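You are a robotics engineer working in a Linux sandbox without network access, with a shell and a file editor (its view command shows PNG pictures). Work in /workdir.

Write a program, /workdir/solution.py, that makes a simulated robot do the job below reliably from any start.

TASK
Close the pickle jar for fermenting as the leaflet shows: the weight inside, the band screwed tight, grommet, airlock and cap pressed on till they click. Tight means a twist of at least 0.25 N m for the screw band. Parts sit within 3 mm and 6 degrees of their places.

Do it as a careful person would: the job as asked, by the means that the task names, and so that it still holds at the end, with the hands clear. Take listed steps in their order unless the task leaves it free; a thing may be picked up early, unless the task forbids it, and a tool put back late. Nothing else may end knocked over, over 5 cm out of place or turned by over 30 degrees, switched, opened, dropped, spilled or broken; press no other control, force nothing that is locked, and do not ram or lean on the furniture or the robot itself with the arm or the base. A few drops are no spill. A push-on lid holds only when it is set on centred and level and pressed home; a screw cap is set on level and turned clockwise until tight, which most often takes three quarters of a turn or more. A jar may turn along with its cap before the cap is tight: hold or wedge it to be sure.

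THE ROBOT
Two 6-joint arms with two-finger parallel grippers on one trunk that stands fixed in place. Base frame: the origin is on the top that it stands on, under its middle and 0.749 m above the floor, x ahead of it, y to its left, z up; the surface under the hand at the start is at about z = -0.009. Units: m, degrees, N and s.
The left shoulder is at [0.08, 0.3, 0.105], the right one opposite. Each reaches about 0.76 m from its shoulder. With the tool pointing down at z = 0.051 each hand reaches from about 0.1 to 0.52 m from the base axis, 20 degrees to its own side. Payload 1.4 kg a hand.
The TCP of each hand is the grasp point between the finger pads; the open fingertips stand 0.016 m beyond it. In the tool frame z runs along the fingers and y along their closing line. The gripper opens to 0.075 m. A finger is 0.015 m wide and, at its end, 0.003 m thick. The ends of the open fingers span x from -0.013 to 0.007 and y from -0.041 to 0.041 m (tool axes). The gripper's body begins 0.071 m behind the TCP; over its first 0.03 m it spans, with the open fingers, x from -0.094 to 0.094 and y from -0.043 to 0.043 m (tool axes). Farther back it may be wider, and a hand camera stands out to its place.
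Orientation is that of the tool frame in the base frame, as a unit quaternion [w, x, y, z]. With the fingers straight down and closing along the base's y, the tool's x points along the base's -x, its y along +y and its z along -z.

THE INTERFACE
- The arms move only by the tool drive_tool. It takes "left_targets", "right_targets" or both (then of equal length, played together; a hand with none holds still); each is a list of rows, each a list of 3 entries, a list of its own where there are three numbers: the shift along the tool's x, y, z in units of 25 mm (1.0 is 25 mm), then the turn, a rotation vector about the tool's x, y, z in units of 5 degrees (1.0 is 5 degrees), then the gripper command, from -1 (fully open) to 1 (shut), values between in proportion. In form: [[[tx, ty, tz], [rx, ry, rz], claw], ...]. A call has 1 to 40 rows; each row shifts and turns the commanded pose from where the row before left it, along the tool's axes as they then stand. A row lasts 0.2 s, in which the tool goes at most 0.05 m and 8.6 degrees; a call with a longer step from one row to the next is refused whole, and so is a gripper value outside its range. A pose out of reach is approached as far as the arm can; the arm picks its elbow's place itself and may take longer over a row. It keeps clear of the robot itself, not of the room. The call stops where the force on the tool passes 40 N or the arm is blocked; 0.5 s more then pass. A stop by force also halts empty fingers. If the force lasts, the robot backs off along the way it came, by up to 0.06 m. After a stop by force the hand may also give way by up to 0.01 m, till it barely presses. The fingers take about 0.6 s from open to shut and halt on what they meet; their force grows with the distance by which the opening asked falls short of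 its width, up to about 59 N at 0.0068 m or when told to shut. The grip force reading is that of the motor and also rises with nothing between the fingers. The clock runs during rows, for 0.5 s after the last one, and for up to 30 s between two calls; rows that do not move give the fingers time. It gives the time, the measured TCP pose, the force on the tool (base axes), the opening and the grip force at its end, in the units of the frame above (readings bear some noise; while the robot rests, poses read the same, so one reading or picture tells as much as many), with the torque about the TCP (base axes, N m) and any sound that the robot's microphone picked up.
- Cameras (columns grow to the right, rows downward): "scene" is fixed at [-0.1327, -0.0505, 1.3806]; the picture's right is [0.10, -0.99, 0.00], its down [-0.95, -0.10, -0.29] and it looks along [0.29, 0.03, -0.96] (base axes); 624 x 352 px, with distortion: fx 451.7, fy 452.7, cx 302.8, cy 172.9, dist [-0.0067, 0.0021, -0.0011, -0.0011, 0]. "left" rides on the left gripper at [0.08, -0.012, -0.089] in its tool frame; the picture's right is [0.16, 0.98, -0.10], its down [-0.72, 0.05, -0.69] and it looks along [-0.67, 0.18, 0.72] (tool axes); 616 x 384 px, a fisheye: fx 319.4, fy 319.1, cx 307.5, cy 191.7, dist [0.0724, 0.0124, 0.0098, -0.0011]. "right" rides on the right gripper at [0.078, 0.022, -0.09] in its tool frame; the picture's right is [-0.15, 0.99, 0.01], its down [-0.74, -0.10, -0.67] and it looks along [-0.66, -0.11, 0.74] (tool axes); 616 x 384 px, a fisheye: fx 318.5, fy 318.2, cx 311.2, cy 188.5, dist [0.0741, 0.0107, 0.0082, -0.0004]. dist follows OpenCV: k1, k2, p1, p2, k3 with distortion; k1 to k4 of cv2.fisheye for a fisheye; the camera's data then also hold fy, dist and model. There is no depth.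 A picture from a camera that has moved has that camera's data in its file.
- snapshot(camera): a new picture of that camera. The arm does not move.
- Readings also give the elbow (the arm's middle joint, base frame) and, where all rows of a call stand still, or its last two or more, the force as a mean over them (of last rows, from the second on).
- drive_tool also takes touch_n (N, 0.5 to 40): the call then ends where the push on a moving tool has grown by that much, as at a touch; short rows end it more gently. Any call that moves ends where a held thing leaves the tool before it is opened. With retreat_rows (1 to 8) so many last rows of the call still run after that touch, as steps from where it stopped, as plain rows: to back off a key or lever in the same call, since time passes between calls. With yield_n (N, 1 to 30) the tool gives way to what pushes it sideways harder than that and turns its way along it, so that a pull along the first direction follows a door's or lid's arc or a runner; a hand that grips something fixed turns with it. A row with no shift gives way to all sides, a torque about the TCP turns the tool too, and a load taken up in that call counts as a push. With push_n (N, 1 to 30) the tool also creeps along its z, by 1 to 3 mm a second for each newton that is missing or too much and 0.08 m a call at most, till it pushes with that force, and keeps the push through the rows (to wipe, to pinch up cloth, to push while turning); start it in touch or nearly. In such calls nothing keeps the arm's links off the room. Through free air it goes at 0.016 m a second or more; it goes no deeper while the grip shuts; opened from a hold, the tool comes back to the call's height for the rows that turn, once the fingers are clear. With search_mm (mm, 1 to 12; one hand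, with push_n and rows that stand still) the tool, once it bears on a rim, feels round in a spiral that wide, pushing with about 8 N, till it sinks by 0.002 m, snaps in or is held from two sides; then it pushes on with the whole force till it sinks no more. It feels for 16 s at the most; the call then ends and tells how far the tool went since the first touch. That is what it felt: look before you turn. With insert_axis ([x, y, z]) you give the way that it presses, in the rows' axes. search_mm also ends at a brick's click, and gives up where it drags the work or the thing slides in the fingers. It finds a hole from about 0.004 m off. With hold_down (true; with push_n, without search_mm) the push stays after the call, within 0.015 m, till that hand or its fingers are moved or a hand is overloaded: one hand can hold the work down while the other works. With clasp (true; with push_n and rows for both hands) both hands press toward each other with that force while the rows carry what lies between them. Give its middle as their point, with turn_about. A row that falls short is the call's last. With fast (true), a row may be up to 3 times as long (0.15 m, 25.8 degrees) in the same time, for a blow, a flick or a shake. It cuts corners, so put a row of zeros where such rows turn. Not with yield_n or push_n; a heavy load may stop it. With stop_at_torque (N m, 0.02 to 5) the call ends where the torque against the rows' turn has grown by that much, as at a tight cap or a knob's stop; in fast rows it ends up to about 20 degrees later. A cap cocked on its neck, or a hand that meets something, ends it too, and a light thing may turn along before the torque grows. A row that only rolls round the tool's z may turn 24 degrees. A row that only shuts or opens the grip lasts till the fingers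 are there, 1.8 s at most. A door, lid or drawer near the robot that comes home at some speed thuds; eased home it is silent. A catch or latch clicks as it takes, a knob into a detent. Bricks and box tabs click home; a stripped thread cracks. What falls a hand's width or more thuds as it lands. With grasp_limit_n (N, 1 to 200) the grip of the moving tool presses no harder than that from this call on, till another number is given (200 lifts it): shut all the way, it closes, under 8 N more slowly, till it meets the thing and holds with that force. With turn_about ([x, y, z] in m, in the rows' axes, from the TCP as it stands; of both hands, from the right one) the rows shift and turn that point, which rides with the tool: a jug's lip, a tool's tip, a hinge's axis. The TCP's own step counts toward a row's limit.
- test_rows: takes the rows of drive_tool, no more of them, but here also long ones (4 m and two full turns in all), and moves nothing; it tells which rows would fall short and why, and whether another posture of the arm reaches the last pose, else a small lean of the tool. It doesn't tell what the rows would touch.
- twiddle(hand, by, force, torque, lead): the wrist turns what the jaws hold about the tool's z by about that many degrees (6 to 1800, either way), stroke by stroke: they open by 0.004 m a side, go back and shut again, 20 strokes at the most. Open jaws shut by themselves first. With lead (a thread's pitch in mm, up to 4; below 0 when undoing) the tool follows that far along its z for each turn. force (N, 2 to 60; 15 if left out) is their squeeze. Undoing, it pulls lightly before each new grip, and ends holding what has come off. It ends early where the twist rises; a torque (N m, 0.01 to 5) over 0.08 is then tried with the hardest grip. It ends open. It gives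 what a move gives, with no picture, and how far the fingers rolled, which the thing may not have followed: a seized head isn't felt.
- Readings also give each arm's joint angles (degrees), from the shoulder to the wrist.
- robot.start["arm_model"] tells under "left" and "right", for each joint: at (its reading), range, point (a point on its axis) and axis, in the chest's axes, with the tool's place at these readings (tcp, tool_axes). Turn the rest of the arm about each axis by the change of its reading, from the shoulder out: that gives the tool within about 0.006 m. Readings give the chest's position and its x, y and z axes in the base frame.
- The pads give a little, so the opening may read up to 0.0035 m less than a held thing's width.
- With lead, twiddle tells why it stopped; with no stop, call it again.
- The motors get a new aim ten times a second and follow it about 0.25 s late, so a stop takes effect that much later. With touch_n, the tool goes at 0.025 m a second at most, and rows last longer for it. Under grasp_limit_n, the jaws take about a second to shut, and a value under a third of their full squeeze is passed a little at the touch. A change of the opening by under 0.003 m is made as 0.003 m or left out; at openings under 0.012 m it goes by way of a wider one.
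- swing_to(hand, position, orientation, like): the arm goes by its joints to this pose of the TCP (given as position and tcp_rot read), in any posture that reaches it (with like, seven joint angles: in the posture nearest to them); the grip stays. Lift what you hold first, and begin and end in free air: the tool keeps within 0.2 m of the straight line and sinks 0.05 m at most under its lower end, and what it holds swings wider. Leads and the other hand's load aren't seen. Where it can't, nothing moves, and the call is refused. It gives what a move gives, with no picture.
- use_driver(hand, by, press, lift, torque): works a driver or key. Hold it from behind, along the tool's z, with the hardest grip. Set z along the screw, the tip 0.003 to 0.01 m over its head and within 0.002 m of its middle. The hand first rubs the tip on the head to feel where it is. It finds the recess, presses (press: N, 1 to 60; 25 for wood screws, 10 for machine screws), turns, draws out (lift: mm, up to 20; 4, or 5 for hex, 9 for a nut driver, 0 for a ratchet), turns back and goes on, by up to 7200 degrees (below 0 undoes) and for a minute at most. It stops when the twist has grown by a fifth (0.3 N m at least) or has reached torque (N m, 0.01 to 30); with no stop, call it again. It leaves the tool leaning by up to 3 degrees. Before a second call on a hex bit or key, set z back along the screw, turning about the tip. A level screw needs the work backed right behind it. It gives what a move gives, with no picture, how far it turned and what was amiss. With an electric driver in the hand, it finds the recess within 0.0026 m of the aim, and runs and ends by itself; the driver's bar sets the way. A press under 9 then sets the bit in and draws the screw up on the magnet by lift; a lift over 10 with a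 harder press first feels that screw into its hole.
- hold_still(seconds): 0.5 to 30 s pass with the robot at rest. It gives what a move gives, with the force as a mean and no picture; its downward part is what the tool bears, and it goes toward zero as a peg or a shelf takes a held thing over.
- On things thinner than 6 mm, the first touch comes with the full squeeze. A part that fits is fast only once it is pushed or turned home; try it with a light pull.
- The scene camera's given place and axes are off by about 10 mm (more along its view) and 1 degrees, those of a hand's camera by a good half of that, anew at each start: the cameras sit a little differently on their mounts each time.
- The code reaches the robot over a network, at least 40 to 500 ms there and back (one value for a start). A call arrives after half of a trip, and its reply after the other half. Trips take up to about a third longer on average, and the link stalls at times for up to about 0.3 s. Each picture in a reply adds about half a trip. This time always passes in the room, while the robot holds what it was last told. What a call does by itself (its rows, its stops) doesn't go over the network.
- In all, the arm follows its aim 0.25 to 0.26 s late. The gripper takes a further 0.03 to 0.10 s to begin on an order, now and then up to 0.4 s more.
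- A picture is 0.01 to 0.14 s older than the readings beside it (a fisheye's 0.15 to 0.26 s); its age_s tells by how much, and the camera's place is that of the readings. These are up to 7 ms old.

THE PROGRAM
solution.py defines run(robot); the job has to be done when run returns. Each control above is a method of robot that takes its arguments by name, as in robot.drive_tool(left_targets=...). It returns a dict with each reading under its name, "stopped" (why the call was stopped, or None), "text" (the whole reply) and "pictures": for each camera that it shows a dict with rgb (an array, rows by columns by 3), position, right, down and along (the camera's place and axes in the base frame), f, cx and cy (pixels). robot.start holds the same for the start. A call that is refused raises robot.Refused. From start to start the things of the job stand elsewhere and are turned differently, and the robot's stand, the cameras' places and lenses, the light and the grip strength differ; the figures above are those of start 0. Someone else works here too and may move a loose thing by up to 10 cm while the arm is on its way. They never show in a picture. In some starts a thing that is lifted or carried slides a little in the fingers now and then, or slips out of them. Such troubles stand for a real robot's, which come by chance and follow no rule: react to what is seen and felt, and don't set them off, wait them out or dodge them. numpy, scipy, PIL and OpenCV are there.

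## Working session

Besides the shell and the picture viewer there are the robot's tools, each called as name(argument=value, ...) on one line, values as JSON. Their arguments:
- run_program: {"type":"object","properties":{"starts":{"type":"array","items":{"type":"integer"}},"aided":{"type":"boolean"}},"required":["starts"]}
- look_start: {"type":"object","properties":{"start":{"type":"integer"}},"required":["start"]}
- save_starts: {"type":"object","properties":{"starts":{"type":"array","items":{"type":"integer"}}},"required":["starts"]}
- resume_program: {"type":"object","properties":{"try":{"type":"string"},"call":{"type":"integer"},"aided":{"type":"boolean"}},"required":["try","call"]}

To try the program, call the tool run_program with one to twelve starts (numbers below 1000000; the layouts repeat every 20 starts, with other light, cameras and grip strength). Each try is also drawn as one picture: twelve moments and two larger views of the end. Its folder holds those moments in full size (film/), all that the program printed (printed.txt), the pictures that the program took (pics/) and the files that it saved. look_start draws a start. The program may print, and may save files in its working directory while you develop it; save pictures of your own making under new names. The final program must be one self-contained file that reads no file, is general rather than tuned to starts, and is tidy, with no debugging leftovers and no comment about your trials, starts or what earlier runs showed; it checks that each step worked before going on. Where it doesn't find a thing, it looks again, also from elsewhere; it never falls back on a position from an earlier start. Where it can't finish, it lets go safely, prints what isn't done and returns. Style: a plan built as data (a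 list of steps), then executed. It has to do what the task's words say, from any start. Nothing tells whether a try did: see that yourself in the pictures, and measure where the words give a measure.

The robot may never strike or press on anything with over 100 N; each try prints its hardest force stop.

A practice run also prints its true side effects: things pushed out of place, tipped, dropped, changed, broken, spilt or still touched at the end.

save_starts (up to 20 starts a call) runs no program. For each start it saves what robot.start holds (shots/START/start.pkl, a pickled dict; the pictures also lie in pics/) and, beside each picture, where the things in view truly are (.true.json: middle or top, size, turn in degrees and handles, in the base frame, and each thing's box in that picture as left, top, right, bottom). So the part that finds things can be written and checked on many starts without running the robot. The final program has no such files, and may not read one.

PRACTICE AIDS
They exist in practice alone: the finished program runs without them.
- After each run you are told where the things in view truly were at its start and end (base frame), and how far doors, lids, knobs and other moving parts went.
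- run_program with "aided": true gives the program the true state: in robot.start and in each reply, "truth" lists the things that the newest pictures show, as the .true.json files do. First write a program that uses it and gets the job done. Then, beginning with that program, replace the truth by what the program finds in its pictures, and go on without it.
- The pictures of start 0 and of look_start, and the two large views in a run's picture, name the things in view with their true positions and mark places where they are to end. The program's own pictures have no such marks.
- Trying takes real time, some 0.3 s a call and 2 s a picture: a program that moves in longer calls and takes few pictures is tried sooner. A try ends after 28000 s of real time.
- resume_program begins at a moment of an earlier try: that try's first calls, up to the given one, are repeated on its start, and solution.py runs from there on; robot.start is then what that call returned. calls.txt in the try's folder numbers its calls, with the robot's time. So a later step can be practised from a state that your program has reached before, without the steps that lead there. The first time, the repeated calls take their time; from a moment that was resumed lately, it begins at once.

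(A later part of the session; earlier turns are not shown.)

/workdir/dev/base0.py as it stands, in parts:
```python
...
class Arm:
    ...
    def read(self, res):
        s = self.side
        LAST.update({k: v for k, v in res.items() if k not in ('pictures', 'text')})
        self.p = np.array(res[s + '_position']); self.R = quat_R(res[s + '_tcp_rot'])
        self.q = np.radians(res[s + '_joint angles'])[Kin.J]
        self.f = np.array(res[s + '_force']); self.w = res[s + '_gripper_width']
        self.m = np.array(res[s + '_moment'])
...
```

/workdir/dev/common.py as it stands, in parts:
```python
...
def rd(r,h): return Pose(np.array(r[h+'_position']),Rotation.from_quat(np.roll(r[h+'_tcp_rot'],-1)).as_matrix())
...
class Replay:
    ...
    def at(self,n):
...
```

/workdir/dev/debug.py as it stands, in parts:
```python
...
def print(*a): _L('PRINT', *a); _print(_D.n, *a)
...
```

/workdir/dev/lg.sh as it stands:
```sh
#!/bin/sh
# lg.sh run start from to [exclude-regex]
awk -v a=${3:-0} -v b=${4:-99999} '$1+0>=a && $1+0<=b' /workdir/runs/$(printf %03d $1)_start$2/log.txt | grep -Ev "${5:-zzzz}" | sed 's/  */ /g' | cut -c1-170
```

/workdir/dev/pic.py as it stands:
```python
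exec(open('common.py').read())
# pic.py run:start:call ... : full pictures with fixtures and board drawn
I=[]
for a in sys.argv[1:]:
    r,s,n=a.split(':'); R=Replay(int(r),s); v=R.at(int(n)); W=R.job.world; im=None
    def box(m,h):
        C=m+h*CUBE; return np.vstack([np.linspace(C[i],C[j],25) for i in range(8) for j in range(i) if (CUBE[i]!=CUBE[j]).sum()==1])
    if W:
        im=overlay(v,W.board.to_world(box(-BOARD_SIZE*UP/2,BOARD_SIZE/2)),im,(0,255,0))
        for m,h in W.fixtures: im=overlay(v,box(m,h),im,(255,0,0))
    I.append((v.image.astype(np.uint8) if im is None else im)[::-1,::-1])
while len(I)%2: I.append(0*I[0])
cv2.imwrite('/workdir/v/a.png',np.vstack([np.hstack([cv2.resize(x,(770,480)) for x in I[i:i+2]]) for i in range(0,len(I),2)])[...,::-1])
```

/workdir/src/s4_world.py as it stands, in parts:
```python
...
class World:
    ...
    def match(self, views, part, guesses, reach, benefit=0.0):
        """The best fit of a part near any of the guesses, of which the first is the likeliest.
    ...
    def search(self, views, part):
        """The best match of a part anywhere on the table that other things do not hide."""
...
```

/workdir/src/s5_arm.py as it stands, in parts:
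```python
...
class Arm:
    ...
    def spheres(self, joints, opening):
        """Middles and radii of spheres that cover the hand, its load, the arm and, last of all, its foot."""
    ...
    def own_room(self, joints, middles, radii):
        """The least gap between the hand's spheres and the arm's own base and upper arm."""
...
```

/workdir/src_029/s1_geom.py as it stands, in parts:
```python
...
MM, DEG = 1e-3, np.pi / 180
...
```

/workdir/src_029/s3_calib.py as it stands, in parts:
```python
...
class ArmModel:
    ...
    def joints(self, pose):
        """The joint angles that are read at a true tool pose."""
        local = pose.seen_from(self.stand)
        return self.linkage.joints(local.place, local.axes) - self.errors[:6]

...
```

```bash
cd /workdir/dev && ./lg.sh 33 278 27 86 'head pan, tilt.: \[[-0-9., ]*\]}|blend' | cut -c1-150 | head -75
```

```text
 27 r n29 (215 -456 273) e(0.2 -1.1 0.6) F(1 -0 -0) Mz0.02 w0.0 
 27 note jar True s0.39 (451 124 72) t0.4 T(446 125 75) t0
 27 note screw band True s0.72 (367 288 22) t0.4 T(363 288 23) t0
 27 note vented lid True s0.67 (387 14 18) t0.5 T(385 15 17) t0
 27 note sealing ring True s0.50 (284 22 15) t1.7 T(281 23 17) t0
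 27 note airlock cap True s0.62 (359 -174 18) t0.7 T(356 -172 19) t0
 27 note airlock float True s0.65 (442 50 28) t1.8 T(439 50 28) t0
 27 note glass weight True s0.42 (278 292 24) t0.9 T(275 292 24) t0
 27 note grommet True s0.55 (275 90 17) t1.1 T(272 90 20) t0
 27 note airlock True s0.36 (387 -62 46) t1.0 T(384 -61 46) t0
 27 === stand the jar where both hands reach it t=62.7
 27 take
 27 grip left cost 3.1 q(-24 61 -53 8 1 -1) pitch 18
 27 grip right cost 8.9 q(49 45 -32 28 -3 1) pitch 38
 28 l n24 (433 131 177) e(-1.3 -0.1 0.4) F(-2 0 -2) Mz0.02 w74.9 T(446 125 75) t0
 29 note jar True s0.30 (452 125 72) t0.4 T(446 125 75) t0
 29 weigh 12.6 -> (451.1 125.4 11.0)
 29 grip left cost 3.7 q(-24 61 -52 7 0 -1) pitch 18
 30 l n6 (444 129 143) e(-2.2 0.9 0.6) F(1 -1 2) Mz0.02 w74.9 T(446 125 75) t0
 31 l n3 (447 127 143) e(0.0 0.2 1.2) F(-6 2 -3) Mz0.03 w74.9 T(446 125 75) t0
 32 l n3 (447 127 143) e(1.2 -0.3 1.7) F(0 -0 1) Mz0.01 w74.9 T(446 125 75) t0
 33 l n3 (445 127 140) e(-0.0 -0.4 -0.9) F(5 -2 2) Mz-0.02 w74.9 T(446 125 75) t0
 34 l n3 (446 128 141) e(0.5 -0.1 -0.9) F(-1 0 -2) Mz0.01 w74.9 T(446 125 75) t0
 35 l n3 (446 128 141) e(0.9 -0.2 -1.1) F(-1 0 -2) Mz-0.04 w74.9 T(446 125 75) t0
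 36 l n4 (447 127 137) e(0.0 0.5 2.1) F(-0 -1 2) Mz0.00 w74.9 T(446 125 75) t0
 37 l n3 (447 127 137) e(0.0 0.5 2.1) F(0 -0 2) Mz0.00 w74.9 T(446 125 75) t0
 38 l n3 (447 127 133) e(-0.5 0.3 -0.4) F(5 -2 2) Mz0.00 w74.9 T(446 125 75) t0
 39 l n3 (448 126 133) e(-0.2 0.0 -1.4) F(-2 1 -2) Mz0.03 w74.9 T(446 125 75) t0
 40 l n3 (448 126 136) e(0.3 -1.0 -0.5) F(-1 1 -2) Mz-0.04 w74.9 T(446 125 75) t0
 41 l n3 (448 126 134) e(-0.4 -0.6 -1.5) F(5 -2 2) Mz0.00 w74.9 T(446 125 75) t0
 42 l n2 (448 126 136) e(0.0 -0.7 0.1) F(-0 -0 -0) Mz0.01 w53.6 T(446 125 75) t0
 43 l n2 (448 126 136) e(0.0 -0.7 0.1) F(0 -0 0) Mz-0.03 w53.2 T(446 125 75) t0
 44 l n5 (444 128 147) e(-3.5 1.6 -3.8) F(-7 3 -10) Mz-0.01 w53.2 T(441 127 85) t1
 45 l n4 (444 127 165) e(-3.6 0.5 -3.6) F(-5 2 -10) Mz-0.02 w53.2 T(441 127 103) t1
 46 sight check_hold ['l'] r42 s0.34 d(-0.8 0.3 -0.0) ax(0.9 -0.3) sd(0.6 0.2 1.1)
 46 hold jar (1.3 0.0 0.6) ax(-17.7 0.0)
 46 set_down
 47 l n28 (247 -84 156) e(-2.3 3.5 -6.0) F(3 -8 -4) Mz0.05 w52.8 T(244 -85 82) t0
 48 l n4 (247 -85 147) e(-1.8 3.4 1.9) F(1 -4 8) Mz0.03 w52.8 T(245 -85 75) t0
 49 l n3 (247 -85 147) e(-3.2 5.7 3.0) F(-1 2 7) Mz0.07 w52.8 T(245 -85 75) t0
 50 l n3 (247 -85 147) e(-4.3 8.1 3.8) F(-0 -2 11) Mz0.06 w52.8 T(245 -85 75) t0
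 51 l n3 (248 -85 147) e(-5.0 10.4 4.6) F(-2 1 12) Mz0.07 w52.8 T(245 -85 75) t0
 52 l n3 (248 -85 146) e(-5.7 11.5 4.8) F(-1 0 14) Mz0.12 w52.8 T(245 -85 75) t0
 52 PRINT Setback: the hand met something on its way.
 52 recover
 53 l n6 (251 -90 152) e(-1.3 4.0 -4.6) F(-3 5 -10) Mz0.05 w52.8 T(248 -91 78) t0
 54 l n4 (251 -91 170) e(-1.1 3.5 -4.3) F(-4 7 -11) Mz0.02 w52.8 T(249 -92 97) t1
 54 find
 57 watch right False q(-45 114 -78 -1 -0 -0) d0.36
 58 r n17 (337 -247 291) e(-0.3 0.6 -1.0) F(-0 -1 1) Mz0.05 w0.0 T(249 -92 97) t1
 60 l n37 (207 454 267) e(-8.6 -7.6 -7.7) F(1 1 -4) Mz0.05 w52.5 T(209 454 190) t4
 61 r n11 (227 -78 288) e(0.8 0.4 -0.9) F(0 1 0) Mz0.00 w0.0 T(209 454 190) t4
 63 r n17 (230 -230 208) e(0.7 1.2 0.4) F(2 0 2) Mz-0.04 w0.0 T(209 454 190) t4
 65 r n9 (162 -135 208) e(0.6 1.2 -1.2) F(-0 1 0) Mz-0.09 w0.0 T(209 454 190) t4
 67 r n18 (279 -136 284) e(-1.1 -1.7 -1.2) F(0 -1 -1) Mz0.00 w0.0 T(209 454 190) t3
 69 r n30 (219 -453 267) e(-0.7 -2.3 -0.3) F(0 -1 -1) Mz0.02 w0.0 T(209 453 190) t3
 70 note jar False s0.02 (248 -80 78) t0.6 T(209 453 190) t3
 70 PRINT Setback: the jar is nowhere to be seen.
 70 recover
 70 find
 74 r n18 (342 -319 292) e(-0.4 0.3 0.7) F(-0 -1 1) Mz0.00 w0.0 T(209 453 190) t3
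 76 r n11 (280 -129 289) e(1.1 -1.2 -1.0) F(-2 1 -2) Mz-0.04 w0.0 T(208 453 190) t3
 78 r n17 (245 -275 208) e(1.9 1.0 0.4) F(2 0 1) Mz0.02 w0.0 T(208 453 190) t3
 80 r n9 (202 -165 209) e(0.3 0.5 -1.0) F(1 2 3) Mz-0.01 w0.0 T(208 453 190) t3
 82 r n18 (317 -195 284) e(0.3 -0.2 -1.5) F(-1 -2 -2) Mz-0.02 w0.0 T(208 453 190) t3
 84 r n28 (219 -451 268) e(-0.3 -0.3 0.3) F(0 -0 -0) Mz0.00 w0.0 T(208 453 190) t3
 85 note jar False s0.00 (261 514 56) t0.7 T(208 453 190) t3
 85 PRINT Setback: the jar is nowhere to be seen.
 85 recover
 85 find
```

```bash
cd /workdir/dev && grep -n "passed its limit" ../runs/033_start273/log.txt | cut -c1-120; ./lg.sh 33 273 100 290 '^ *[0-9]+ +[lr] n[0-9]|sight |blend|lower \(|twist|head pan, tilt.: \[[-0-9., ]*\]}|like ' | cut -c1-130
```

```text
1287: 899    ! drive_tool {'stopped': 'stopped in row 4 (right hand): the force on the tool passed its limit at 88 N (th
 102 inspect
 103 watch right True q(38 101 -86 9 1 -6) d0.19
 105 watch left True q(-62 109 -95 30 0 -3) d0.33
 106 INSPECT glass weight True me(-0.1 -0.1 -0.3) t1.3 T(1 0 1) t0
 106 === lay the sealing ring on the rim t=231.1
 106 present
 106 take
 106 grip left cost 3.8 q(-30 84 -107 49 -2 -1) pitch 24
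 106 grip right cost 5.1 q(60 45 -50 39 -1 0) pitch 28
 109 note sealing ring True s0.77 (359 148 11) t0.8 T(368 146 11) t0
 109 weigh 7.1 -> (358.7 147.8 7.0)
 109 grip left cost 4.5 q(-30 83 -107 49 -1 -1) pitch 24
 117 LOWERED 1.1 
 117 weigh 8.1 -> (358.0 148.0 8.1)
 125 hold sealing ring (-0.7 23.6 0.5) ax(-23.3 0.6)
 127 hold sealing ring (-0.6 23.6 1.0) ax(-23.2 0.6)
 127 SEAT sealing ring own mid(-5.9 14.1 40.7) t0.2 T(1 5 25) t2
 128 watch right False q(-44 114 -78 -1 -0 -0) d0.33
 132 hold sealing ring (-0.6 23.6 1.3) ax(-23.5 0.7)
 132 SEAT sealing ring own mid(2.6 -4.9 16.2) t0.4 T(6 -8 11) t2
 134 hold sealing ring (-0.9 23.5 1.4) ax(-23.4 0.7)
 134 SEAT sealing ring own mid(-1.8 3.5 23.5) t0.5 T(3 -3 11) t2
 134 PRESENTED sealing ring l p24 me(-0.6 1.1 17.4) T(3 -3 11) t2
 141 LOWERED 7.6 T(4 -4 5) t2
 153 LOWERED 7.3 T(4 -3 5) t2
 161 LOWERED 8.3 T(5 -5 5) t0
 170 LOWERED 9.7 T(3 -2 6) t1
 182 LOWERED 8.6 T(3 -3 5) t1
 195 LOWERED 6.4 T(3 -2 4) t5
 196 hold sealing ring (-0.9 23.3 -1.1) ax(-19.0 -2.6)
 196 let_go
 200 inspect
 201 watch left True q(-61 59 -40 9 -1 -2) d0.19
 202 watch right False q(-44 114 -78 -1 -0 -0) d0.33
 202 INSPECT sealing ring False me(-0.1 0.8 0.1) t11.3 T(4 -2 3) t11
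 202 PRINT Setback: the sealing ring is not in its place.
 202 recover
 202 inspect
 203 watch left True q(-61 59 -40 9 -1 -2) d0.19
 204 watch right False q(-44 114 -78 -1 -0 -0) d0.33
 204 INSPECT sealing ring False me(-0.0 0.4 0.0) t11.2 T(4 -2 3) t11
 204 present
 204 take
 204 grip left cost 4.7 q(-65 65 -62 34 4 5) pitch 26
 204 grip right cost 2.0 q(49 92 -92 18 -12 2) pitch 10
 207 note sealing ring True s0.70 (296 -128 121) t11.2 T(4 -2 3) t11
 207 grip right cost 2.8 q(49 92 -90 17 -12 2) pitch 10
 215 PRINT Setback: the sealing ring slipped out of the fingers.
 215 recover
 217 inspect
 218 watch right True q(37 102 -85 7 1 -7) d0.19
 220 watch left True q(-63 107 -92 29 1 -4) d0.33
 221 INSPECT sealing ring False me(0.4 -0.3 -0.2) t10.9 T(3 -3 3) t10
 221 present
 221 take
 221 grip left cost 4.6 q(-64 66 -64 36 0 4) pitch 26
 221 grip right cost 2.2 q(50 92 -91 14 -7 -26) pitch 10
 224 note sealing ring True s0.67 (295 -129 121) t10.7 T(3 -3 3) t10
 224 grip right cost 2.8 q(50 91 -89 12 -7 -26) pitch 10
 231 PRINT Setback: the sealing ring slipped out of the fingers.
 231 recover
 233 inspect
 234 watch right True q(37 101 -84 7 1 -8) d0.19
 236 watch left True q(-63 108 -92 28 1 -3) d0.33
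 237 INSPECT sealing ring False me(0.1 -0.4 0.2) t10.1 T(3 -3 3) t9
 237 present
 237 take
 237 grip left cost 4.6 q(-65 65 -62 34 3 -3) pitch 26
 237 grip right cost 2.3 q(49 93 -92 9 -3 -57) pitch 10
 240 note sealing ring True s0.67 (295 -129 120) t9.5 T(3 -3 3) t9
 240 grip right cost 3.0 q(48 92 -90 8 -2 -57) pitch 10
 248 hold sealing ring (-1.5 -23.0 -0.1) ax(-9.2 -0.4)
 250 hold sealing ring (-1.7 -22.7 -0.5) ax(-9.0 0.0)
 250 SEAT sealing ring own mid(-1.8 -7.0 28.0) t0.5 T(2 -5 28) t1
 252 watch left True q(-62 113 -95 26 0 -3) d0.35
 254 hold sealing ring (-1.7 -23.1 -0.6) ax(-8.9 -0.1)
 254 SEAT sealing ring own mid(1.1 -1.3 12.4) t0.1 T(5 1 12) t1
 255 SEAT sealing ring side mid(2.3 0.6 13.0) t0.1 T(5 1 12) t1
 258 hold sealing ring (-1.7 -22.8 -0.3) ax(-9.1 -0.1)
 258 SEAT sealing ring own mid(-0.4 0.6 12.0) t0.4 T(2 2 10) t1
 259 SEAT sealing ring side mid(1.8 1.3 12.4) t0.4 T(2 2 10) t1
 259 PRESENTED sealing ring r p9 me(0.8 0.8 10.8) T(2 2 10) t1
 266 LOWERED 4.0 T(1 2 5) t0
 271 LOWERED 4.1 T(2 3 5) t0
 279 LOWERED -0.2 T(0 0 1) t0
 280 hold sealing ring (-1.7 -22.8 -0.1) ax(-8.7 -0.1)
 280 let_go
 284 inspect
 285 watch right True q(38 100 -84 8 1 -6) d0.19
 287 watch left True q(-63 109 -94 28 0 -3) d0.33
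 288 INSPECT sealing ring True me(-0.1 -0.1 1.1) t0.2 T(0 0 0) t0
 288 === lay the lid on the ring t=525.5
 288 present
 288 take
 288 grip left cost inf q(-35 117 -132 8 -23 108) pitch 22
 288 grip right cost 11.7 q(74 39 -40 18 37 -72) pitch 38
 288 rearrange
 288 take
 288 grip left cost 3.4 q(-27 96 -123 14 -8 -27) pitch 15
 288 grip right cost 7.5 q(71 37 -41 13 20 102) pitch 20
```

```bash
cd /workdir/dev && ./lg.sh 33 273 889 908 'head pan, tilt.: \[[-0-9., ]*\]}|blend' | cut -c1-150; ./lg.sh 33 273 490 892 '^ *[0-9]+ +[lr] n[0-9]|sight |blend|lower \(|twist|head pan, tilt.: \[[-0-9., ]*\]}|like |hold ' | cut -c1-100 | tr '\n' ';' | sed 's/LOWERED/L/g'; python pic.py 33:273:3
```

```text
 889 l n6 (284 -126 136) e(-2.8 0.3 7.3) F(-1 2 13) Mz0.03 w7.7 T(420 -238 1) t52
 890 l n3 (285 -126 139) e(-2.3 0.3 0.4) F(-4 6 -2) Mz-0.01 w8.2 T(420 -238 1) t52
 891 l n5 (284 -127 167) e(-2.3 -1.4 0.4) F(-3 5 -3) Mz-0.01 w9.5 T(420 -238 1) t52
 891 PRINT Setback: the grommet did not click.
 891 recover
 891 present
 891 take
 891 grip left cost 5.0 q(-61 60 -52 23 -1 -2) pitch 30
 891 grip right cost 1.7 q(38 89 -85 11 -4 15) pitch 10
 892 l n40 (200 456 271) e(-0.5 -0.9 1.2) F(1 1 2) Mz-0.03 w9.5 T(420 -238 1) t52
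 893 r n20 (275 -130 185) e(-1.1 1.1 1.3) F(-1 -1 0) Mz0.02 w41.9 T(420 -238 1) t52
 894 note grommet True s0.50 (412 -234 6) t51.4 T(420 -238 1) t52
 894 grip right cost 20.1 q(14 99 -144 93 8 -103) pitch 26
 894 grip left cost inf q(-66 19 -15 26 19 96) pitch 22
 894 grip right cost 8.7 q(14 99 -144 93 8 -103) pitch 26
 895 r n26 (368 -254 51) e(-1.7 -1.9 -0.2) F(-0 -0 2) Mz0.03 w41.9 T(420 -238 1) t52
 896 note grommet True s0.47 (410 -237 6) t50.4 T(420 -238 1) t52
 896 grip right cost 9.3 q(12 100 -143 91 11 -105) pitch 26
 897 r n5 (391 -245 26) e(-0.8 -1.9 0.3) F(-6 -1 4) Mz-0.04 w41.8 T(420 -238 1) t52
 898 r n3 (393 -244 26) e(-0.0 -1.9 0.7) F(-4 -1 1) Mz-0.03 w41.9 T(420 -238 1) t52
 899 ! drive_tool {'stopped': 'stopped in row 4 (right hand): the force on the tool passed its limit at 88 N (the readings are from after the stop); t
 899 r n5 (429 -245 21) e(0.0 0.0 0.0) F(-4 -2 9) Mz0.04 w41.8 T(439 -231 1) t48
 900 r n11 (404 -240 26) e(6.2 0.2 6.7) F(4 -0 1) Mz0.03 w41.8 T(439 -231 1) t52
 901 r n4 (403 -240 25) e(10.8 -0.1 11.2) F(1 0 1) Mz-0.02 w41.8 T(439 -231 1) t52
 902 r n4 (401 -240 25) e(14.1 -0.0 15.8) F(4 1 2) Mz-0.01 w41.6 T(439 -231 1) t52
 903 r n4 (401 -240 25) e(17.7 0.4 19.6) F(4 -1 2) Mz0.07 w41.5 T(439 -231 1) t52
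 904 r n3 (401 -240 24) e(19.2 0.2 21.2) F(4 1 4) Mz-0.03 w41.4 T(439 -231 1) t52
 905 r n3 (400 -240 24) e(20.5 0.2 22.6) F(1 -0 5) Mz-0.07 w41.4 T(439 -231 1) t52
 906 r n3 (400 -240 23) e(21.7 0.5 23.9) F(5 0 4) Mz-0.08 w41.4 T(439 -231 1) t52
 907 r n3 (400 -240 23) e(22.8 0.9 25.0) F(4 -1 3) Mz0.00 w41.4 T(439 -231 1) t52
 907 PRINT Setback: the hand does not come to rest where it should.
 907 recover
 908 r n6 (387 -241 25) e(9.4 -0.1 9.5) F(4 -1 1) Mz0.06 w41.8 T(439 -231 1) t52
 490 ! drive_tool {'stopped': 'stopped in row 10 (right hand): the torque grew by the amount asked; ; 498 let_go; 506 inspect; 508 watch right True q(38 102 -84 6 1 -7) d0.19; 510 watch left True q(-64 108 -92 28 1 -4) d0.33; 511 INSPECT screw band True me(0.6 0.4 0.8) t0.1 T(0 0 1) t0 y-119/-142; 511 === press the grommet into the lid t=934.4; 511 present; 511 take; 511 grip left cost 3.8 q(-3 91 -115 52 1 -3) pitch 26; 511 grip right cost inf q(64 16 0 -14 7 -116) pitch 10; 514 note grommet True s0.59 (367 287 16) t1.2 T(380 284 14) t0; 514 weigh 7.1 -> (369.2 287.2 7.7); 514 grip left cost 4.5 q(-3 91 -114 50 0 -3) pitch 26; 522 L 0.5 ; 522 weigh 8.2 -> (368.6 287.2 8.2); 532 SEAT grommet own mid(0.8 -1.7 31.0) t0.6 T(2 -3 31) t1; 533 watch right False q(-45 114 -78 -1 0 -1) d0.33; 538 SEAT grommet own mid(0.1 0.4 11.5) t0.2 T(1 -1 12) t0; 538 PRESENTED grommet l p26 me(-0.5 1.4 13.0) T(1 -1 12) t0; 550 L -2.9 T(0 0 4) t20; 570 L -15.9 T(0 0 3) t19; 586 L -1.9 T(1 0 4) t16; 599 L -2.1 T(0 1 4) t16; 611 L -1.4 T(1 -1 5) t17; 622 L 0.1 T(2 -3 6) t16; 636 L -1.2 T(1 -1 5) t16; 648 L -1.4 T(1 -2 5) t17; 660 L -1.5 T(1 -1 5) t16; 668 L -2.3 T(0 0 4) t15; 679 L -1.6 T(1 -1 5) t17; 700 L -15.7 T(0 0 3) t19; 703 PRINT Setback: INJECTED held grommet.; 703 recover; 705 present; 707 SEAT grommet own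 mid(-0.0 -0.7 29.1) t0.3 T(1 -2 36) t16; 708 watch right False q(-45 114 -78 -1 0 -1) d0.33; 711 SEAT grommet own mid(-0.8 -1.2 11.3) t0.1 T(0 -2 19) t16; 711 PRESENTED grommet l p26 me(-1.3 -0.3 12.7) T(0 -2 19) t16; 722 L -1.3 T(2 -3 5) t16; 733 L -6.7 T(0 1 3) t17; 744 L -1.1 T(1 -2 5) t16; 753 L -1.3 T(1 -1 4) t15; 766 L -0.9 T(3 -4 6) t16; 776 L -1.1 T(0 0 5) t16; 789 L -1.1 T(2 -3 6) t16; 802 L -2.2 T(1 0 4) t15; 812 L -1.8 T(1 -2 5) t16; 822 L -1.5 T(3 -3 6) t16; 833 L -2.7 T(1 0 4) t16; 853 L -16.2 T(0 1 3) t19; 856 let_go; 857 ! drive_tool {'heard': 'thud'}; 859 push_home; 888 L -18.2 ; 891 PRINT Setback: the grommet did not click.; 891 recover; 891 present; 891 take; 891 grip left cost 5.0 q(-61 60 -52 23 -1 -2) pitch 30; 891 grip right cost 1.7 q(38 89 -85 11 -4 15) pitch 10;Traceback (most recent call last):
  File "/workdir/dev/pic.py", line 5, in <module>
    r,s,n=a.split(':'); R=Replay(int(r),s); v=R.at(int(n)); W=R.job.world; im=None
                                              ~~~~^^^^^^^^
  File "<string>", line 70, in at
StopIteration
```

View /workdir/v/a.png

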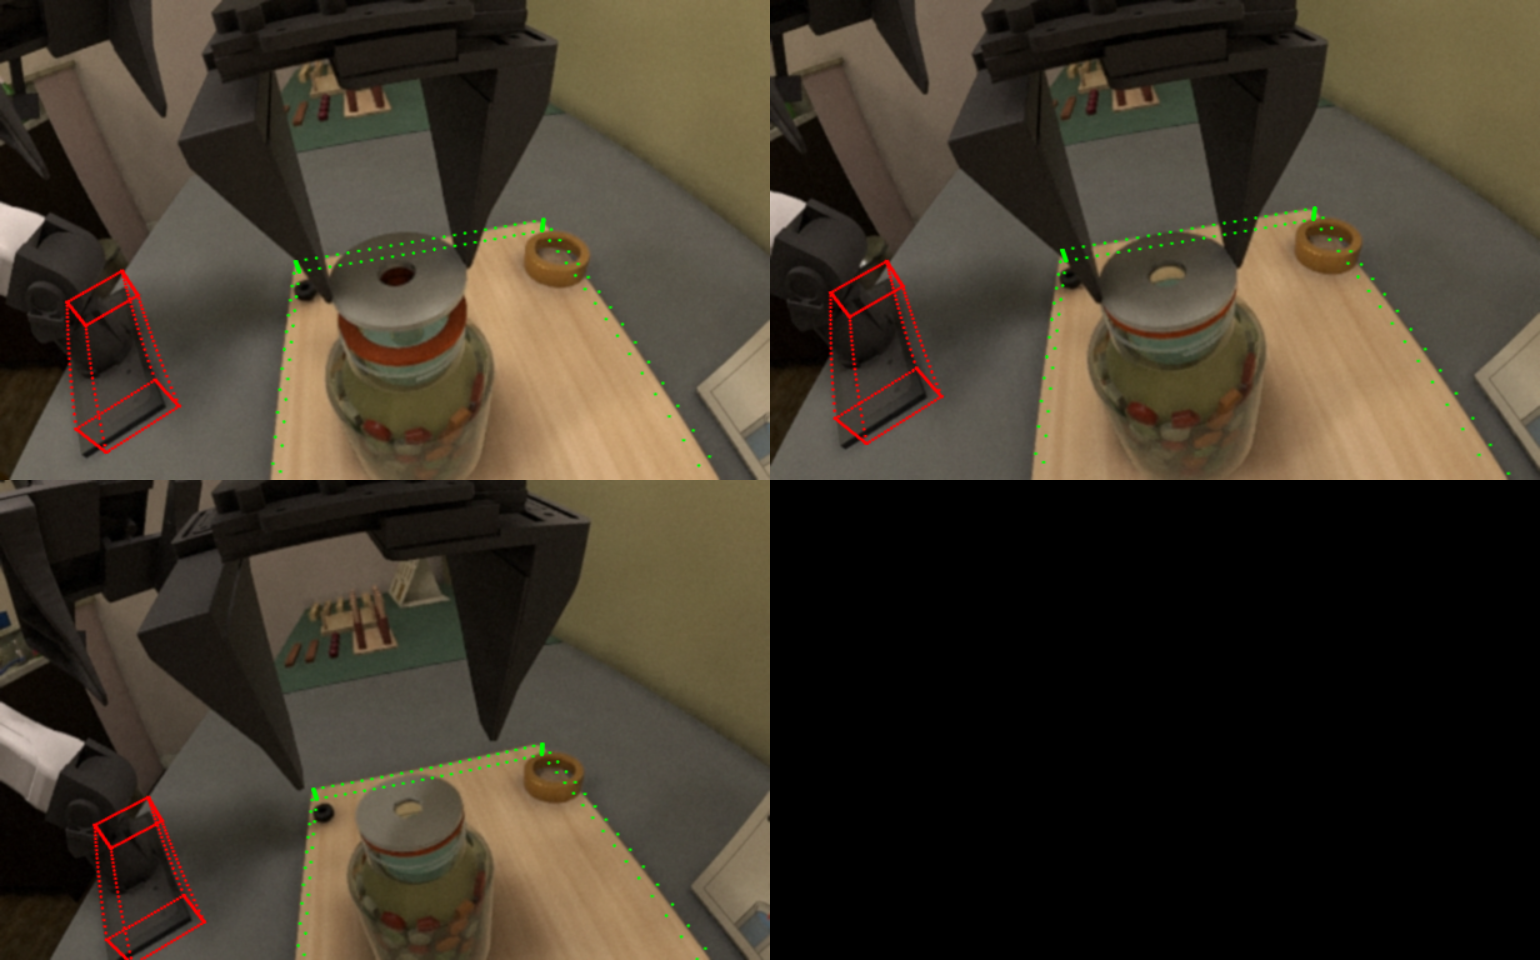

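```bash
cd /workdir/dev && cat > t37.py <<'EOF'
exec(open('common.py').read())
R=Replay(33,273); R.at(896); J=R.job; a=J.arms[1]
print((a.model.linkage.limits/DEG).round().T, np.array(a.model.limits)/DEG)
for n in range(895,910):
    nm,kw,r=R.rec[n]
    if 'right_position' not in r: continue
    p=rd(r,'right'); q=a.model.linkage.joints(p.place,p.axes); m,rad=a.spheres(q[None],.042)
    rows=np.array([x[0]+x[1] for x in kw.get('right_targets',[[[0]*3,[0]*3]])]).sum(0)
    print(n,(q/DEG).round(1),r['right_joint angles'],'own %.0f'%(a.own_room(q[None],m,rad)[0]*1e3),(rows*[25,25,25,5,5,5]).round(1), {k:v for k,v in r.items() if 'reach' in k or 'short' in k})
EOF
python t37.py; sed -n '/^class ArmModel/,/def bodies/p' ../src/s3_calib.py; ./lg.sh 33 273 907 990 '^ *[0-9]+ +[lr] n[0-9]|sight |blend|lower \(|twist|head pan, tilt.: \[[-0-9., ]*\]}|like |hold ' | cut -c1-100
```

```text
[[-147.  -27. -160.  -11.  -87. -117.]
 [ 172.  177.  -12.  163.   87.  117.]] [[-146.99  -25.96 -160.07   -5.95  -87.   -117.01]
 [ 172.    177.01  -12.    163.24   85.31  116.79]]
895 [  10.7  116.  -144.6   76.7   10.6 -105.6] [10.7, -26.0, 0.0, 158.4, -0.5, 79.4, -105.7] own 68 [121.2 -70.3 113.7  19.  -17.9 -99.8] {}
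897 [  10.9  103.1 -143.8   88.3   11.6 -105.6] [11.0, -13.1, 0.0, 157.6, -12.2, 78.5, -105.6] own 95 [ 1.1  4.2 35.2 -0.3 -1.7  0. ] {}
898 [  11.3  102.7 -143.5   88.5   11.3 -105.3] [11.2, -12.6, 0.0, 157.2, -12.2, 78.6, -105.4] own 97 [-1.  -0.7  1.1 -0.1 -0.2  0.1] {}
899 [   5.6   91.4 -130.4   80.1   20.4 -105.5] [5.5, -1.4, 0.0, 144.2, -3.8, 69.5, -105.6] own 131 [-0.5  0.6  8.1  0.  -0.   0. ] {}
900 [  12.    99.6 -143.3   93.5   10.2 -105.5] [12.0, -9.6, 0.0, 157.0, -17.1, 79.8, -105.6] own 109 [-22.9  17.2 -19.6   3.6   6.   -5.4] {}
901 [  11.9   99.7 -143.2   92.8   10.4 -105.5] [11.9, -9.8, 0.0, 156.9, -16.5, 79.5, -105.5] own 108 [-2.7  6.8 -0.1 -1.5 -1.   1. ] {}
902 [  11.8  100.1 -143.3   92.4   10.8 -105.4] [11.8, -10.0, 0.0, 157.1, -16.4, 79.3, -105.4] own 107 [-2.7  6.   0.1 -1.2 -0.9  0.8] {}
903 [  11.8  100.  -143.    91.9   10.9 -105. ] [11.8, -10.0, 0.0, 156.7, -15.6, 79.1, -104.9] own 107 [-1.9  5.4  0.9 -1.2 -0.6  0.7] {}
904 [  11.7  100.  -143.1   91.9   11.1 -104.9] [11.7, -10.0, 0.0, 156.8, -15.7, 79.0, -104.9] own 106 [-0.7  2.6  0.3 -0.5 -0.2  0.2] {}
905 [  11.6  100.  -143.3   92.2   11.2 -104.9] [11.7, -10.0, 0.0, 157.0, -16.1, 78.9, -104.9] own 106 [-0.8  2.4  0.3 -0.5 -0.2  0.1] {}
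906 [  11.8  100.  -143.3   92.2   11.  -104.9] [11.7, -10.1, 0.0, 157.1, -15.9, 78.9, -104.9] own 106 [-0.7  2.1  0.3 -0.5 -0.2  0.1] {}
907 [  11.6  100.  -143.2   91.8   11.4 -104.9] [11.7, -10.0, 0.0, 156.9, -15.5, 78.8, -104.9] own 105 [-0.6  2.   0.2 -0.5 -0.2  0.1] {}
908 [  11.8  103.3 -141.6   83.3   11.7 -104.4] [11.7, -13.3, 0.0, 155.4, -7.0, 78.2, -104.5] own 93 [  0.5 -12.3 -10.7   0.6   0.1  -0.1] {}
909 [  11.6  106.5 -139.1   74.    12.1 -104. ] [11.6, -16.6, 0.0, 152.8, 2.3, 77.9, -104.0] own 81 [ -0.2 -12.3 -13.3   0.   -0.    0. ] {}
class ArmModel:
    """Links an arm's readings to its true pose.

    The errors are six joint offsets, a tilt and a shift of the base, and a turn of the hand's camera.
    """
    SPREAD = np.r_[np.radians([0.4, 1.0, 0.5, 2.5, 1.8, 1.8, 0.3, 1.3]), 9 * MM, 3 * MM, 3 * MM, [0.4 * DEG] * 3]

    def __init__(self, linkage, tool, view, opening):
        self.linkage = linkage
        self.tool_from_camera = tool.seen_from(view.given)
        self.mount = camera_mount(view, tool, opening)
        self.errors, self.cast = np.zeros(len(self.SPREAD)), np.zeros(3)

    @property
    def stand(self):
        tilt = turn(np.r_[self.errors[6:8], 0])
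        return Pose(self.linkage.base - tilt @ self.linkage.base + self.errors[8:11], tilt)

    @property
    def limits(self):
        """The least and the greatest readings of the joints at which their true angles are in range too."""
        return np.clip(self.linkage.limits.T - self.errors[:6], *self.linkage.limits.T)

    def slack(self, joints):
        """How far the nearest joint is from its limit."""
        low, high = self.limits
        return np.minimum(joints - low, high - joints).min(-1)

    def pose(self, joints):
        """The true tool pose for joint angles as they are read."""
        return self.stand.carrying(Pose(*self.linkage.pose(joints + self.errors[:6])))

    def joints(self, pose):
        """The joint angles that are read at a true tool pose."""
        local = pose.seen_from(self.stand)
        return self.linkage.joints(local.place, local.axes) - self.errors[:6]

    def true(self, reading):
        return self.pose(self.linkage.joints(reading.place, reading.axes))

    def camera_on(self, tool):
        return tool.carrying(Pose(np.zeros(3), turn(self.errors[11:]))).carrying(self.mount)

    def camera(self, given):
        return self.camera_on(self.true(given.carrying(self.tool_from_camera)))

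    def skeleton(self, joints):
        """Places of foot, shoulder, elbow, the bend of the forearm, wrist pitch joint and wrist centre."""
        shoulder, elbow, *wrist = self.linkage.skeleton(joints + self.errors[:6])
        bend = elbow + 0.055 * np.cross(unit(wrist[0] - elbow), heading(joints[..., 0] + np.pi / 2))
        return self.stand.to_world(np.stack([self.linkage.base + 0 * elbow, shoulder, elbow, bend, *wrist], -2))

    def bodies(self, joints, opening):
 907 PRINT Setback: the hand does not come to rest where it should.
 907 recover
 909 present
 909 take
 909 grip left cost inf q(-65 20 -15 27 14 90) pitch 26
 909 grip right cost 10.9 q(13 100 -144 92 8 -104) pitch 24
 909 rearrange
 909 take
 909 grip left cost inf q(-65 19 -14 26 16 90) pitch 25
 909 grip right cost 3.3 q(13 88 -116 63 -8 19) pitch 20
 912 note grommet True s0.37 (429 -229 6) t50.5 T(439 -231 1) t52
 912 grip right cost 14.9 q(26 63 -86 36 -31 4) pitch 55
 912 grip left cost 17.2 q(-51 29 -31 42 1 -68) pitch 60
 912 grip right cost 10.3 q(26 63 -86 36 -31 4) pitch 55
 914 note grommet True s0.40 (431 -229 5) t51.1 T(439 -231 1) t52
 914 grip right cost 12.8 q(25 66 -90 41 -30 1) pitch 60
 926 set_down
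 931 LOWERED 2.7 T(429 -221 1) t29
 931 let_go
 934 take
 934 grip left cost inf q(-49 22 -17 35 -19 -3) pitch 38
 934 grip right cost 4.6 q(17 69 -89 37 -11 6) pitch 26
 936 note grommet True s0.59 (416 -222 3) t1.5 T(426 -224 -1) t0
 936 weigh -7.9 -> (418.0 -221.9 -7.2)
 936 grip right cost 3.6 q(13 71 -93 40 -3 5) pitch 14
 945 LOWERED 1.5 
 945 weigh -5.7 -> (416.9 -221.8 -5.7)
 954 SEAT grommet own mid(-3.2 -5.4 28.0) t0.1 T(-3 -5 29) t1
 956 watch left True q(-64 109 -93 28 1 -4) d0.33
 959 SEAT grommet own mid(0.2 0.6 11.4) t0.5 T(0 1 13) t1
 960 SEAT grommet side mid(-0.5 0.6 12.8) t0.5 T(0 1 13) t1
 960 PRESENTED grommet r p14 me(-0.3 0.2 12.9) T(0 1 13) t1
 969 LOWERED 0.7 T(0 0 1) t0
 975 ! drive_tool {'heard': 'snap'}
 975 LOWERED -1.4 T(0 0 0) t0
 975 let_go
 979 === press the airlock into the grommet t=1569.7
 979 present
 979 take
 979 grip left cost 4.6 q(-42 84 -103 50 -2 1) pitch 30
 979 grip right cost 2.0 q(54 53 -56 18 -2 1) pitch 10
 982 note airlock True s0.63 (322 49 43) t0.6 T(333 45 41) t0
 982 weigh 11.1 -> (323.0 49.8 11.7)
 982 grip right cost 2.6 q(54 52 -55 17 -1 2) pitch 10
```

```bash
cd /workdir/dev && cat > t38.py <<'EOF'
import re,glob
for d in sorted(glob.glob('/workdir/runs/0[123]*_start*')):
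    if int(d.split('/')[-1][:3])<18 or not glob.glob(d+'/log.txt'): continue
    L=open(d+'/log.txt').read().split('\n'); cur=None; w=''
    for l in L:
        if 'watch ' in l: w=l.split()[3][0]
        m=re.match(r' *(\d+) +PRESENTED grommet ([lr]) p(\d+).*T(\(.*\))',l)
        if m: cur=[d.split('/')[-1].replace('_start',':'),m[1],m[2]+m[3],w,m[4]]
        m=re.search(r'LOWERED (\S+) T(\(.*\)) t(\d+)',l)
        if m and cur: cur.append(f'{m[1]}{m[2]}t{m[3]}')
        if cur and('let_go' in l or 'PRINT' in l):
            if len(cur)!=7 or 'PRINT' in l and 'INJ' not in l: print(*cur[:10],len(cur)-5)
            else: print(cur[2]+cur[3],end=' ',file=open('/tmp/ok.txt','a'))
            cur=None
EOF
rm -f /tmp/ok.txt; python t38.py | cut -c1-170; cat /tmp/ok.txt; ./lg.sh 33 273 538 551 'head pan, tilt.: \[[-0-9., ]*\]}|blend' | cut -c1-150
```

```text
020:43 312 r20 F (1 2 15) 5.0(0 2 5)t0 4.7(0 2 5)t0 4.6(0 1 5)t0 4.5(0 3 5)t1 5.0(0 2 5)t0 11
024:93 527 l22 T (1 -1 14) 3.3(1 0 5)t12 1
027:102 341 r16 T (1 0 13) 4.2(-2 0 5)t2 -1.1(1 0 1)t1 -2.9(0 0 -0)t0 3
027:117 564 r12 T (0 1 13) 3.9(-1 0 5)t2 3.2(-1 0 5)t4 -12.6(0 0 0)t0 2.5(0 0 4)t8 2.5(0 1 4)t8 10
027:117 726 r12 T (1 0 13) 3.6(0 0 5)t8 4.0(0 0 5)t8 3.6(0 0 5)t10 4.1(1 1 5)t10 4.5(2 1 5)t10 11
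027:117 891 r13 T (-2 -2 18) 1.0(-3 -2 5)t4 -9.4(-1 -1 4)t4 1.2(-4 -3 6)t8 0.7(-4 -4 6)t6 1.4(-3 -1 6)t7 12
027:83 350 l10 T (0 -1 12) 4.9(0 1 5)t1 0.2(1 0 1)t1 -1.6(0 0 1)t0 3
028:121 427 l10 T (1 0 14) 4.2(-1 1 6)t4 0.2(0 -1 2)t4 -2.3(0 -1 0)t0 3
031:213 634 l22 F (1 -1 12) 5.3(2 -2 6)t0 6.0(4 -3 6)t1 0.7(2 -2 6)t2 -10.6(2 -1 6)t4 1.4(2 -1 6)t1 8
032:213 501 l25 F (2 -2 12) 2.4(-1 0 4)t22 1
032:213 546 l26 F (0 -1 12) 5.6(1 -2 6)t1 5.6(2 -2 6)t1 5.3(2 -3 6)t1 0.6(0 0 1)t1 -1.4(-1 0 0)t1 5
033:213 435 l26 F (0 -1 10) 5.0(0 -1 5)t5 5.5(1 -3 6)t7 5.9(2 -3 6)t7 5.6(2 -3 6)t7 5.4(2 -3 6)t7 10
033:273 538 l26 F (1 -1 12) -2.9(0 0 4)t20 -15.9(0 0 3)t19 -1.9(1 0 4)t16 -2.1(0 1 4)t16 -1.4(1 -1 5)t17 12
033:273 711 l26 F (0 -2 19) -1.3(2 -3 5)t16 -6.7(0 1 3)t17 -1.1(1 -2 5)t16 -1.3(1 -1 4)t15 -0.9(3 -4 6)t16 12
r20T r10T r32T r10T r10T l39T r38T l9T r21T l14T l3T l16T r10T l11F l10T r10T l12T r12T l10T r20T l10T r30F r23T r16T r12T r22T l9T l10T l22T l13T r10T r11T r10T l10T l9T r12T l10T r19T l14T l10T r24T l10T l22T r12T r14T r10T l11T r16T l9T l10T l10T r12T r15T l21T l12T l10T l9T l9T l10T l10T r31T l10T l12T r10T r10T l10T l10T l10T l9T l10T l32T l12T r12T r16T r12T l11T l10T l10T l10T r16T r10T l10T r16T r38T l10T l10T r15T r14T  538 sight check_hold ['l'] r11 s0.33 d(0.2 -0.7 -0.3) ax(-0.2 0.1) sd(1.6 2.7 2.0)
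 538 hold grommet (-0.2 -0.2 0.4) ax(-25.3 0.1)
 538 sight sight_seat ['l'] r31 s0.58 d(-0.1 0.2 2.3) ax(-0.1 -0.2) sd(0.6 0.9 1.2)
 538 SEAT grommet own mid(0.1 0.4 11.5) t0.2 T(1 -1 12) t0
 538 PRESENTED grommet l p26 me(-0.5 1.4 13.0) T(1 -1 12) t0
 539 l n3 (284 -123 153) e(-0.4 0.7 -1.9) F(3 -5 3) Mz0.03 w21.2 me(1.0 1.0 9.5) t0.2 T(2 -1 8) t0
 540 l n3 (283 -124 155) e(-0.7 -0.0 0.5) F(-3 5 -3) Mz0.01 w21.2 me(-0.0 -0.6 11.5) t0.4 T(2 -2 11) t0
 541 l n3 (284 -124 152) e(-0.2 -0.2 -0.2) F(-2 3 -2) Mz0.02 w21.2 me(0.4 -0.3 8.8) t0.2 T(2 -2 8) t0
 542 l n3 (283 -123 150) e(-1.0 0.8 -2.1) F(3 -5 2) Mz-0.01 w21.2 me(-0.8 1.1 7.1) t0.3 T(1 -1 6) t1
 543 l n3 (283 -123 151) e(-0.6 0.6 -2.0) F(-1 2 -2) Mz-0.03 w21.2 me(-0.1 0.4 8.0) t0.1 T(1 -2 7) t0
 543 lower (5, 0.001)
 544 l n3 (283 -123 150) e(-0.7 1.1 -0.5) F(3 -5 5) Mz-0.01 w21.2 me(-0.2 0.9 6.5) t0.1 T(1 -1 6) t1
 545 l n3 (282 -123 149) e(-0.8 0.1 1.0) F(-2 4 -1) Mz-0.02 w21.2 me(-1.2 1.1 5.4) t0.1 T(1 -1 5) t6
 546 l n3 (282 -123 148) e(-2.4 2.4 2.1) F(0 -1 7) Mz0.00 w21.2 me(-1.1 1.0 5.1) t0.2 T(1 -1 5) t6
 547 l n3 (281 -121 145) e(-1.3 0.5 2.1) F(-2 3 3) Mz-0.03 w21.4 me(-2.3 3.1 1.8) t0.7 T(0 0 4) t20
 548 l n3 (283 -121 144) e(-3.2 5.9 2.2) F(-5 8 4) Mz-0.02 w21.4 me(-0.8 3.0 1.2) t1.1 T(0 0 4) t20
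 549 l n3 (282 -122 142) e(-3.7 5.4 2.2) F(-1 2 9) Mz0.02 w21.4 me(-1.3 2.5 -0.8) t1.3 T(0 0 4) t21
 550 l n3 (282 -121 140) e(0.1 -0.8 4.1) F(1 -2 10) Mz0.02 w21.4 me(-1.1 2.7 -3.0) t1.1 T(0 0 4) t20
 550 LOWERED -2.9 T(0 0 4) t20
 551 sight check_hold ['l'] r11 s0.03 d(0.2 -0.4 0.2) ax(0.7 -0.7) sd(1.7 2.9 2.2)
 551 hold grommet (0.2 -0.2 1.2) ax(-25.3 0.1)
```

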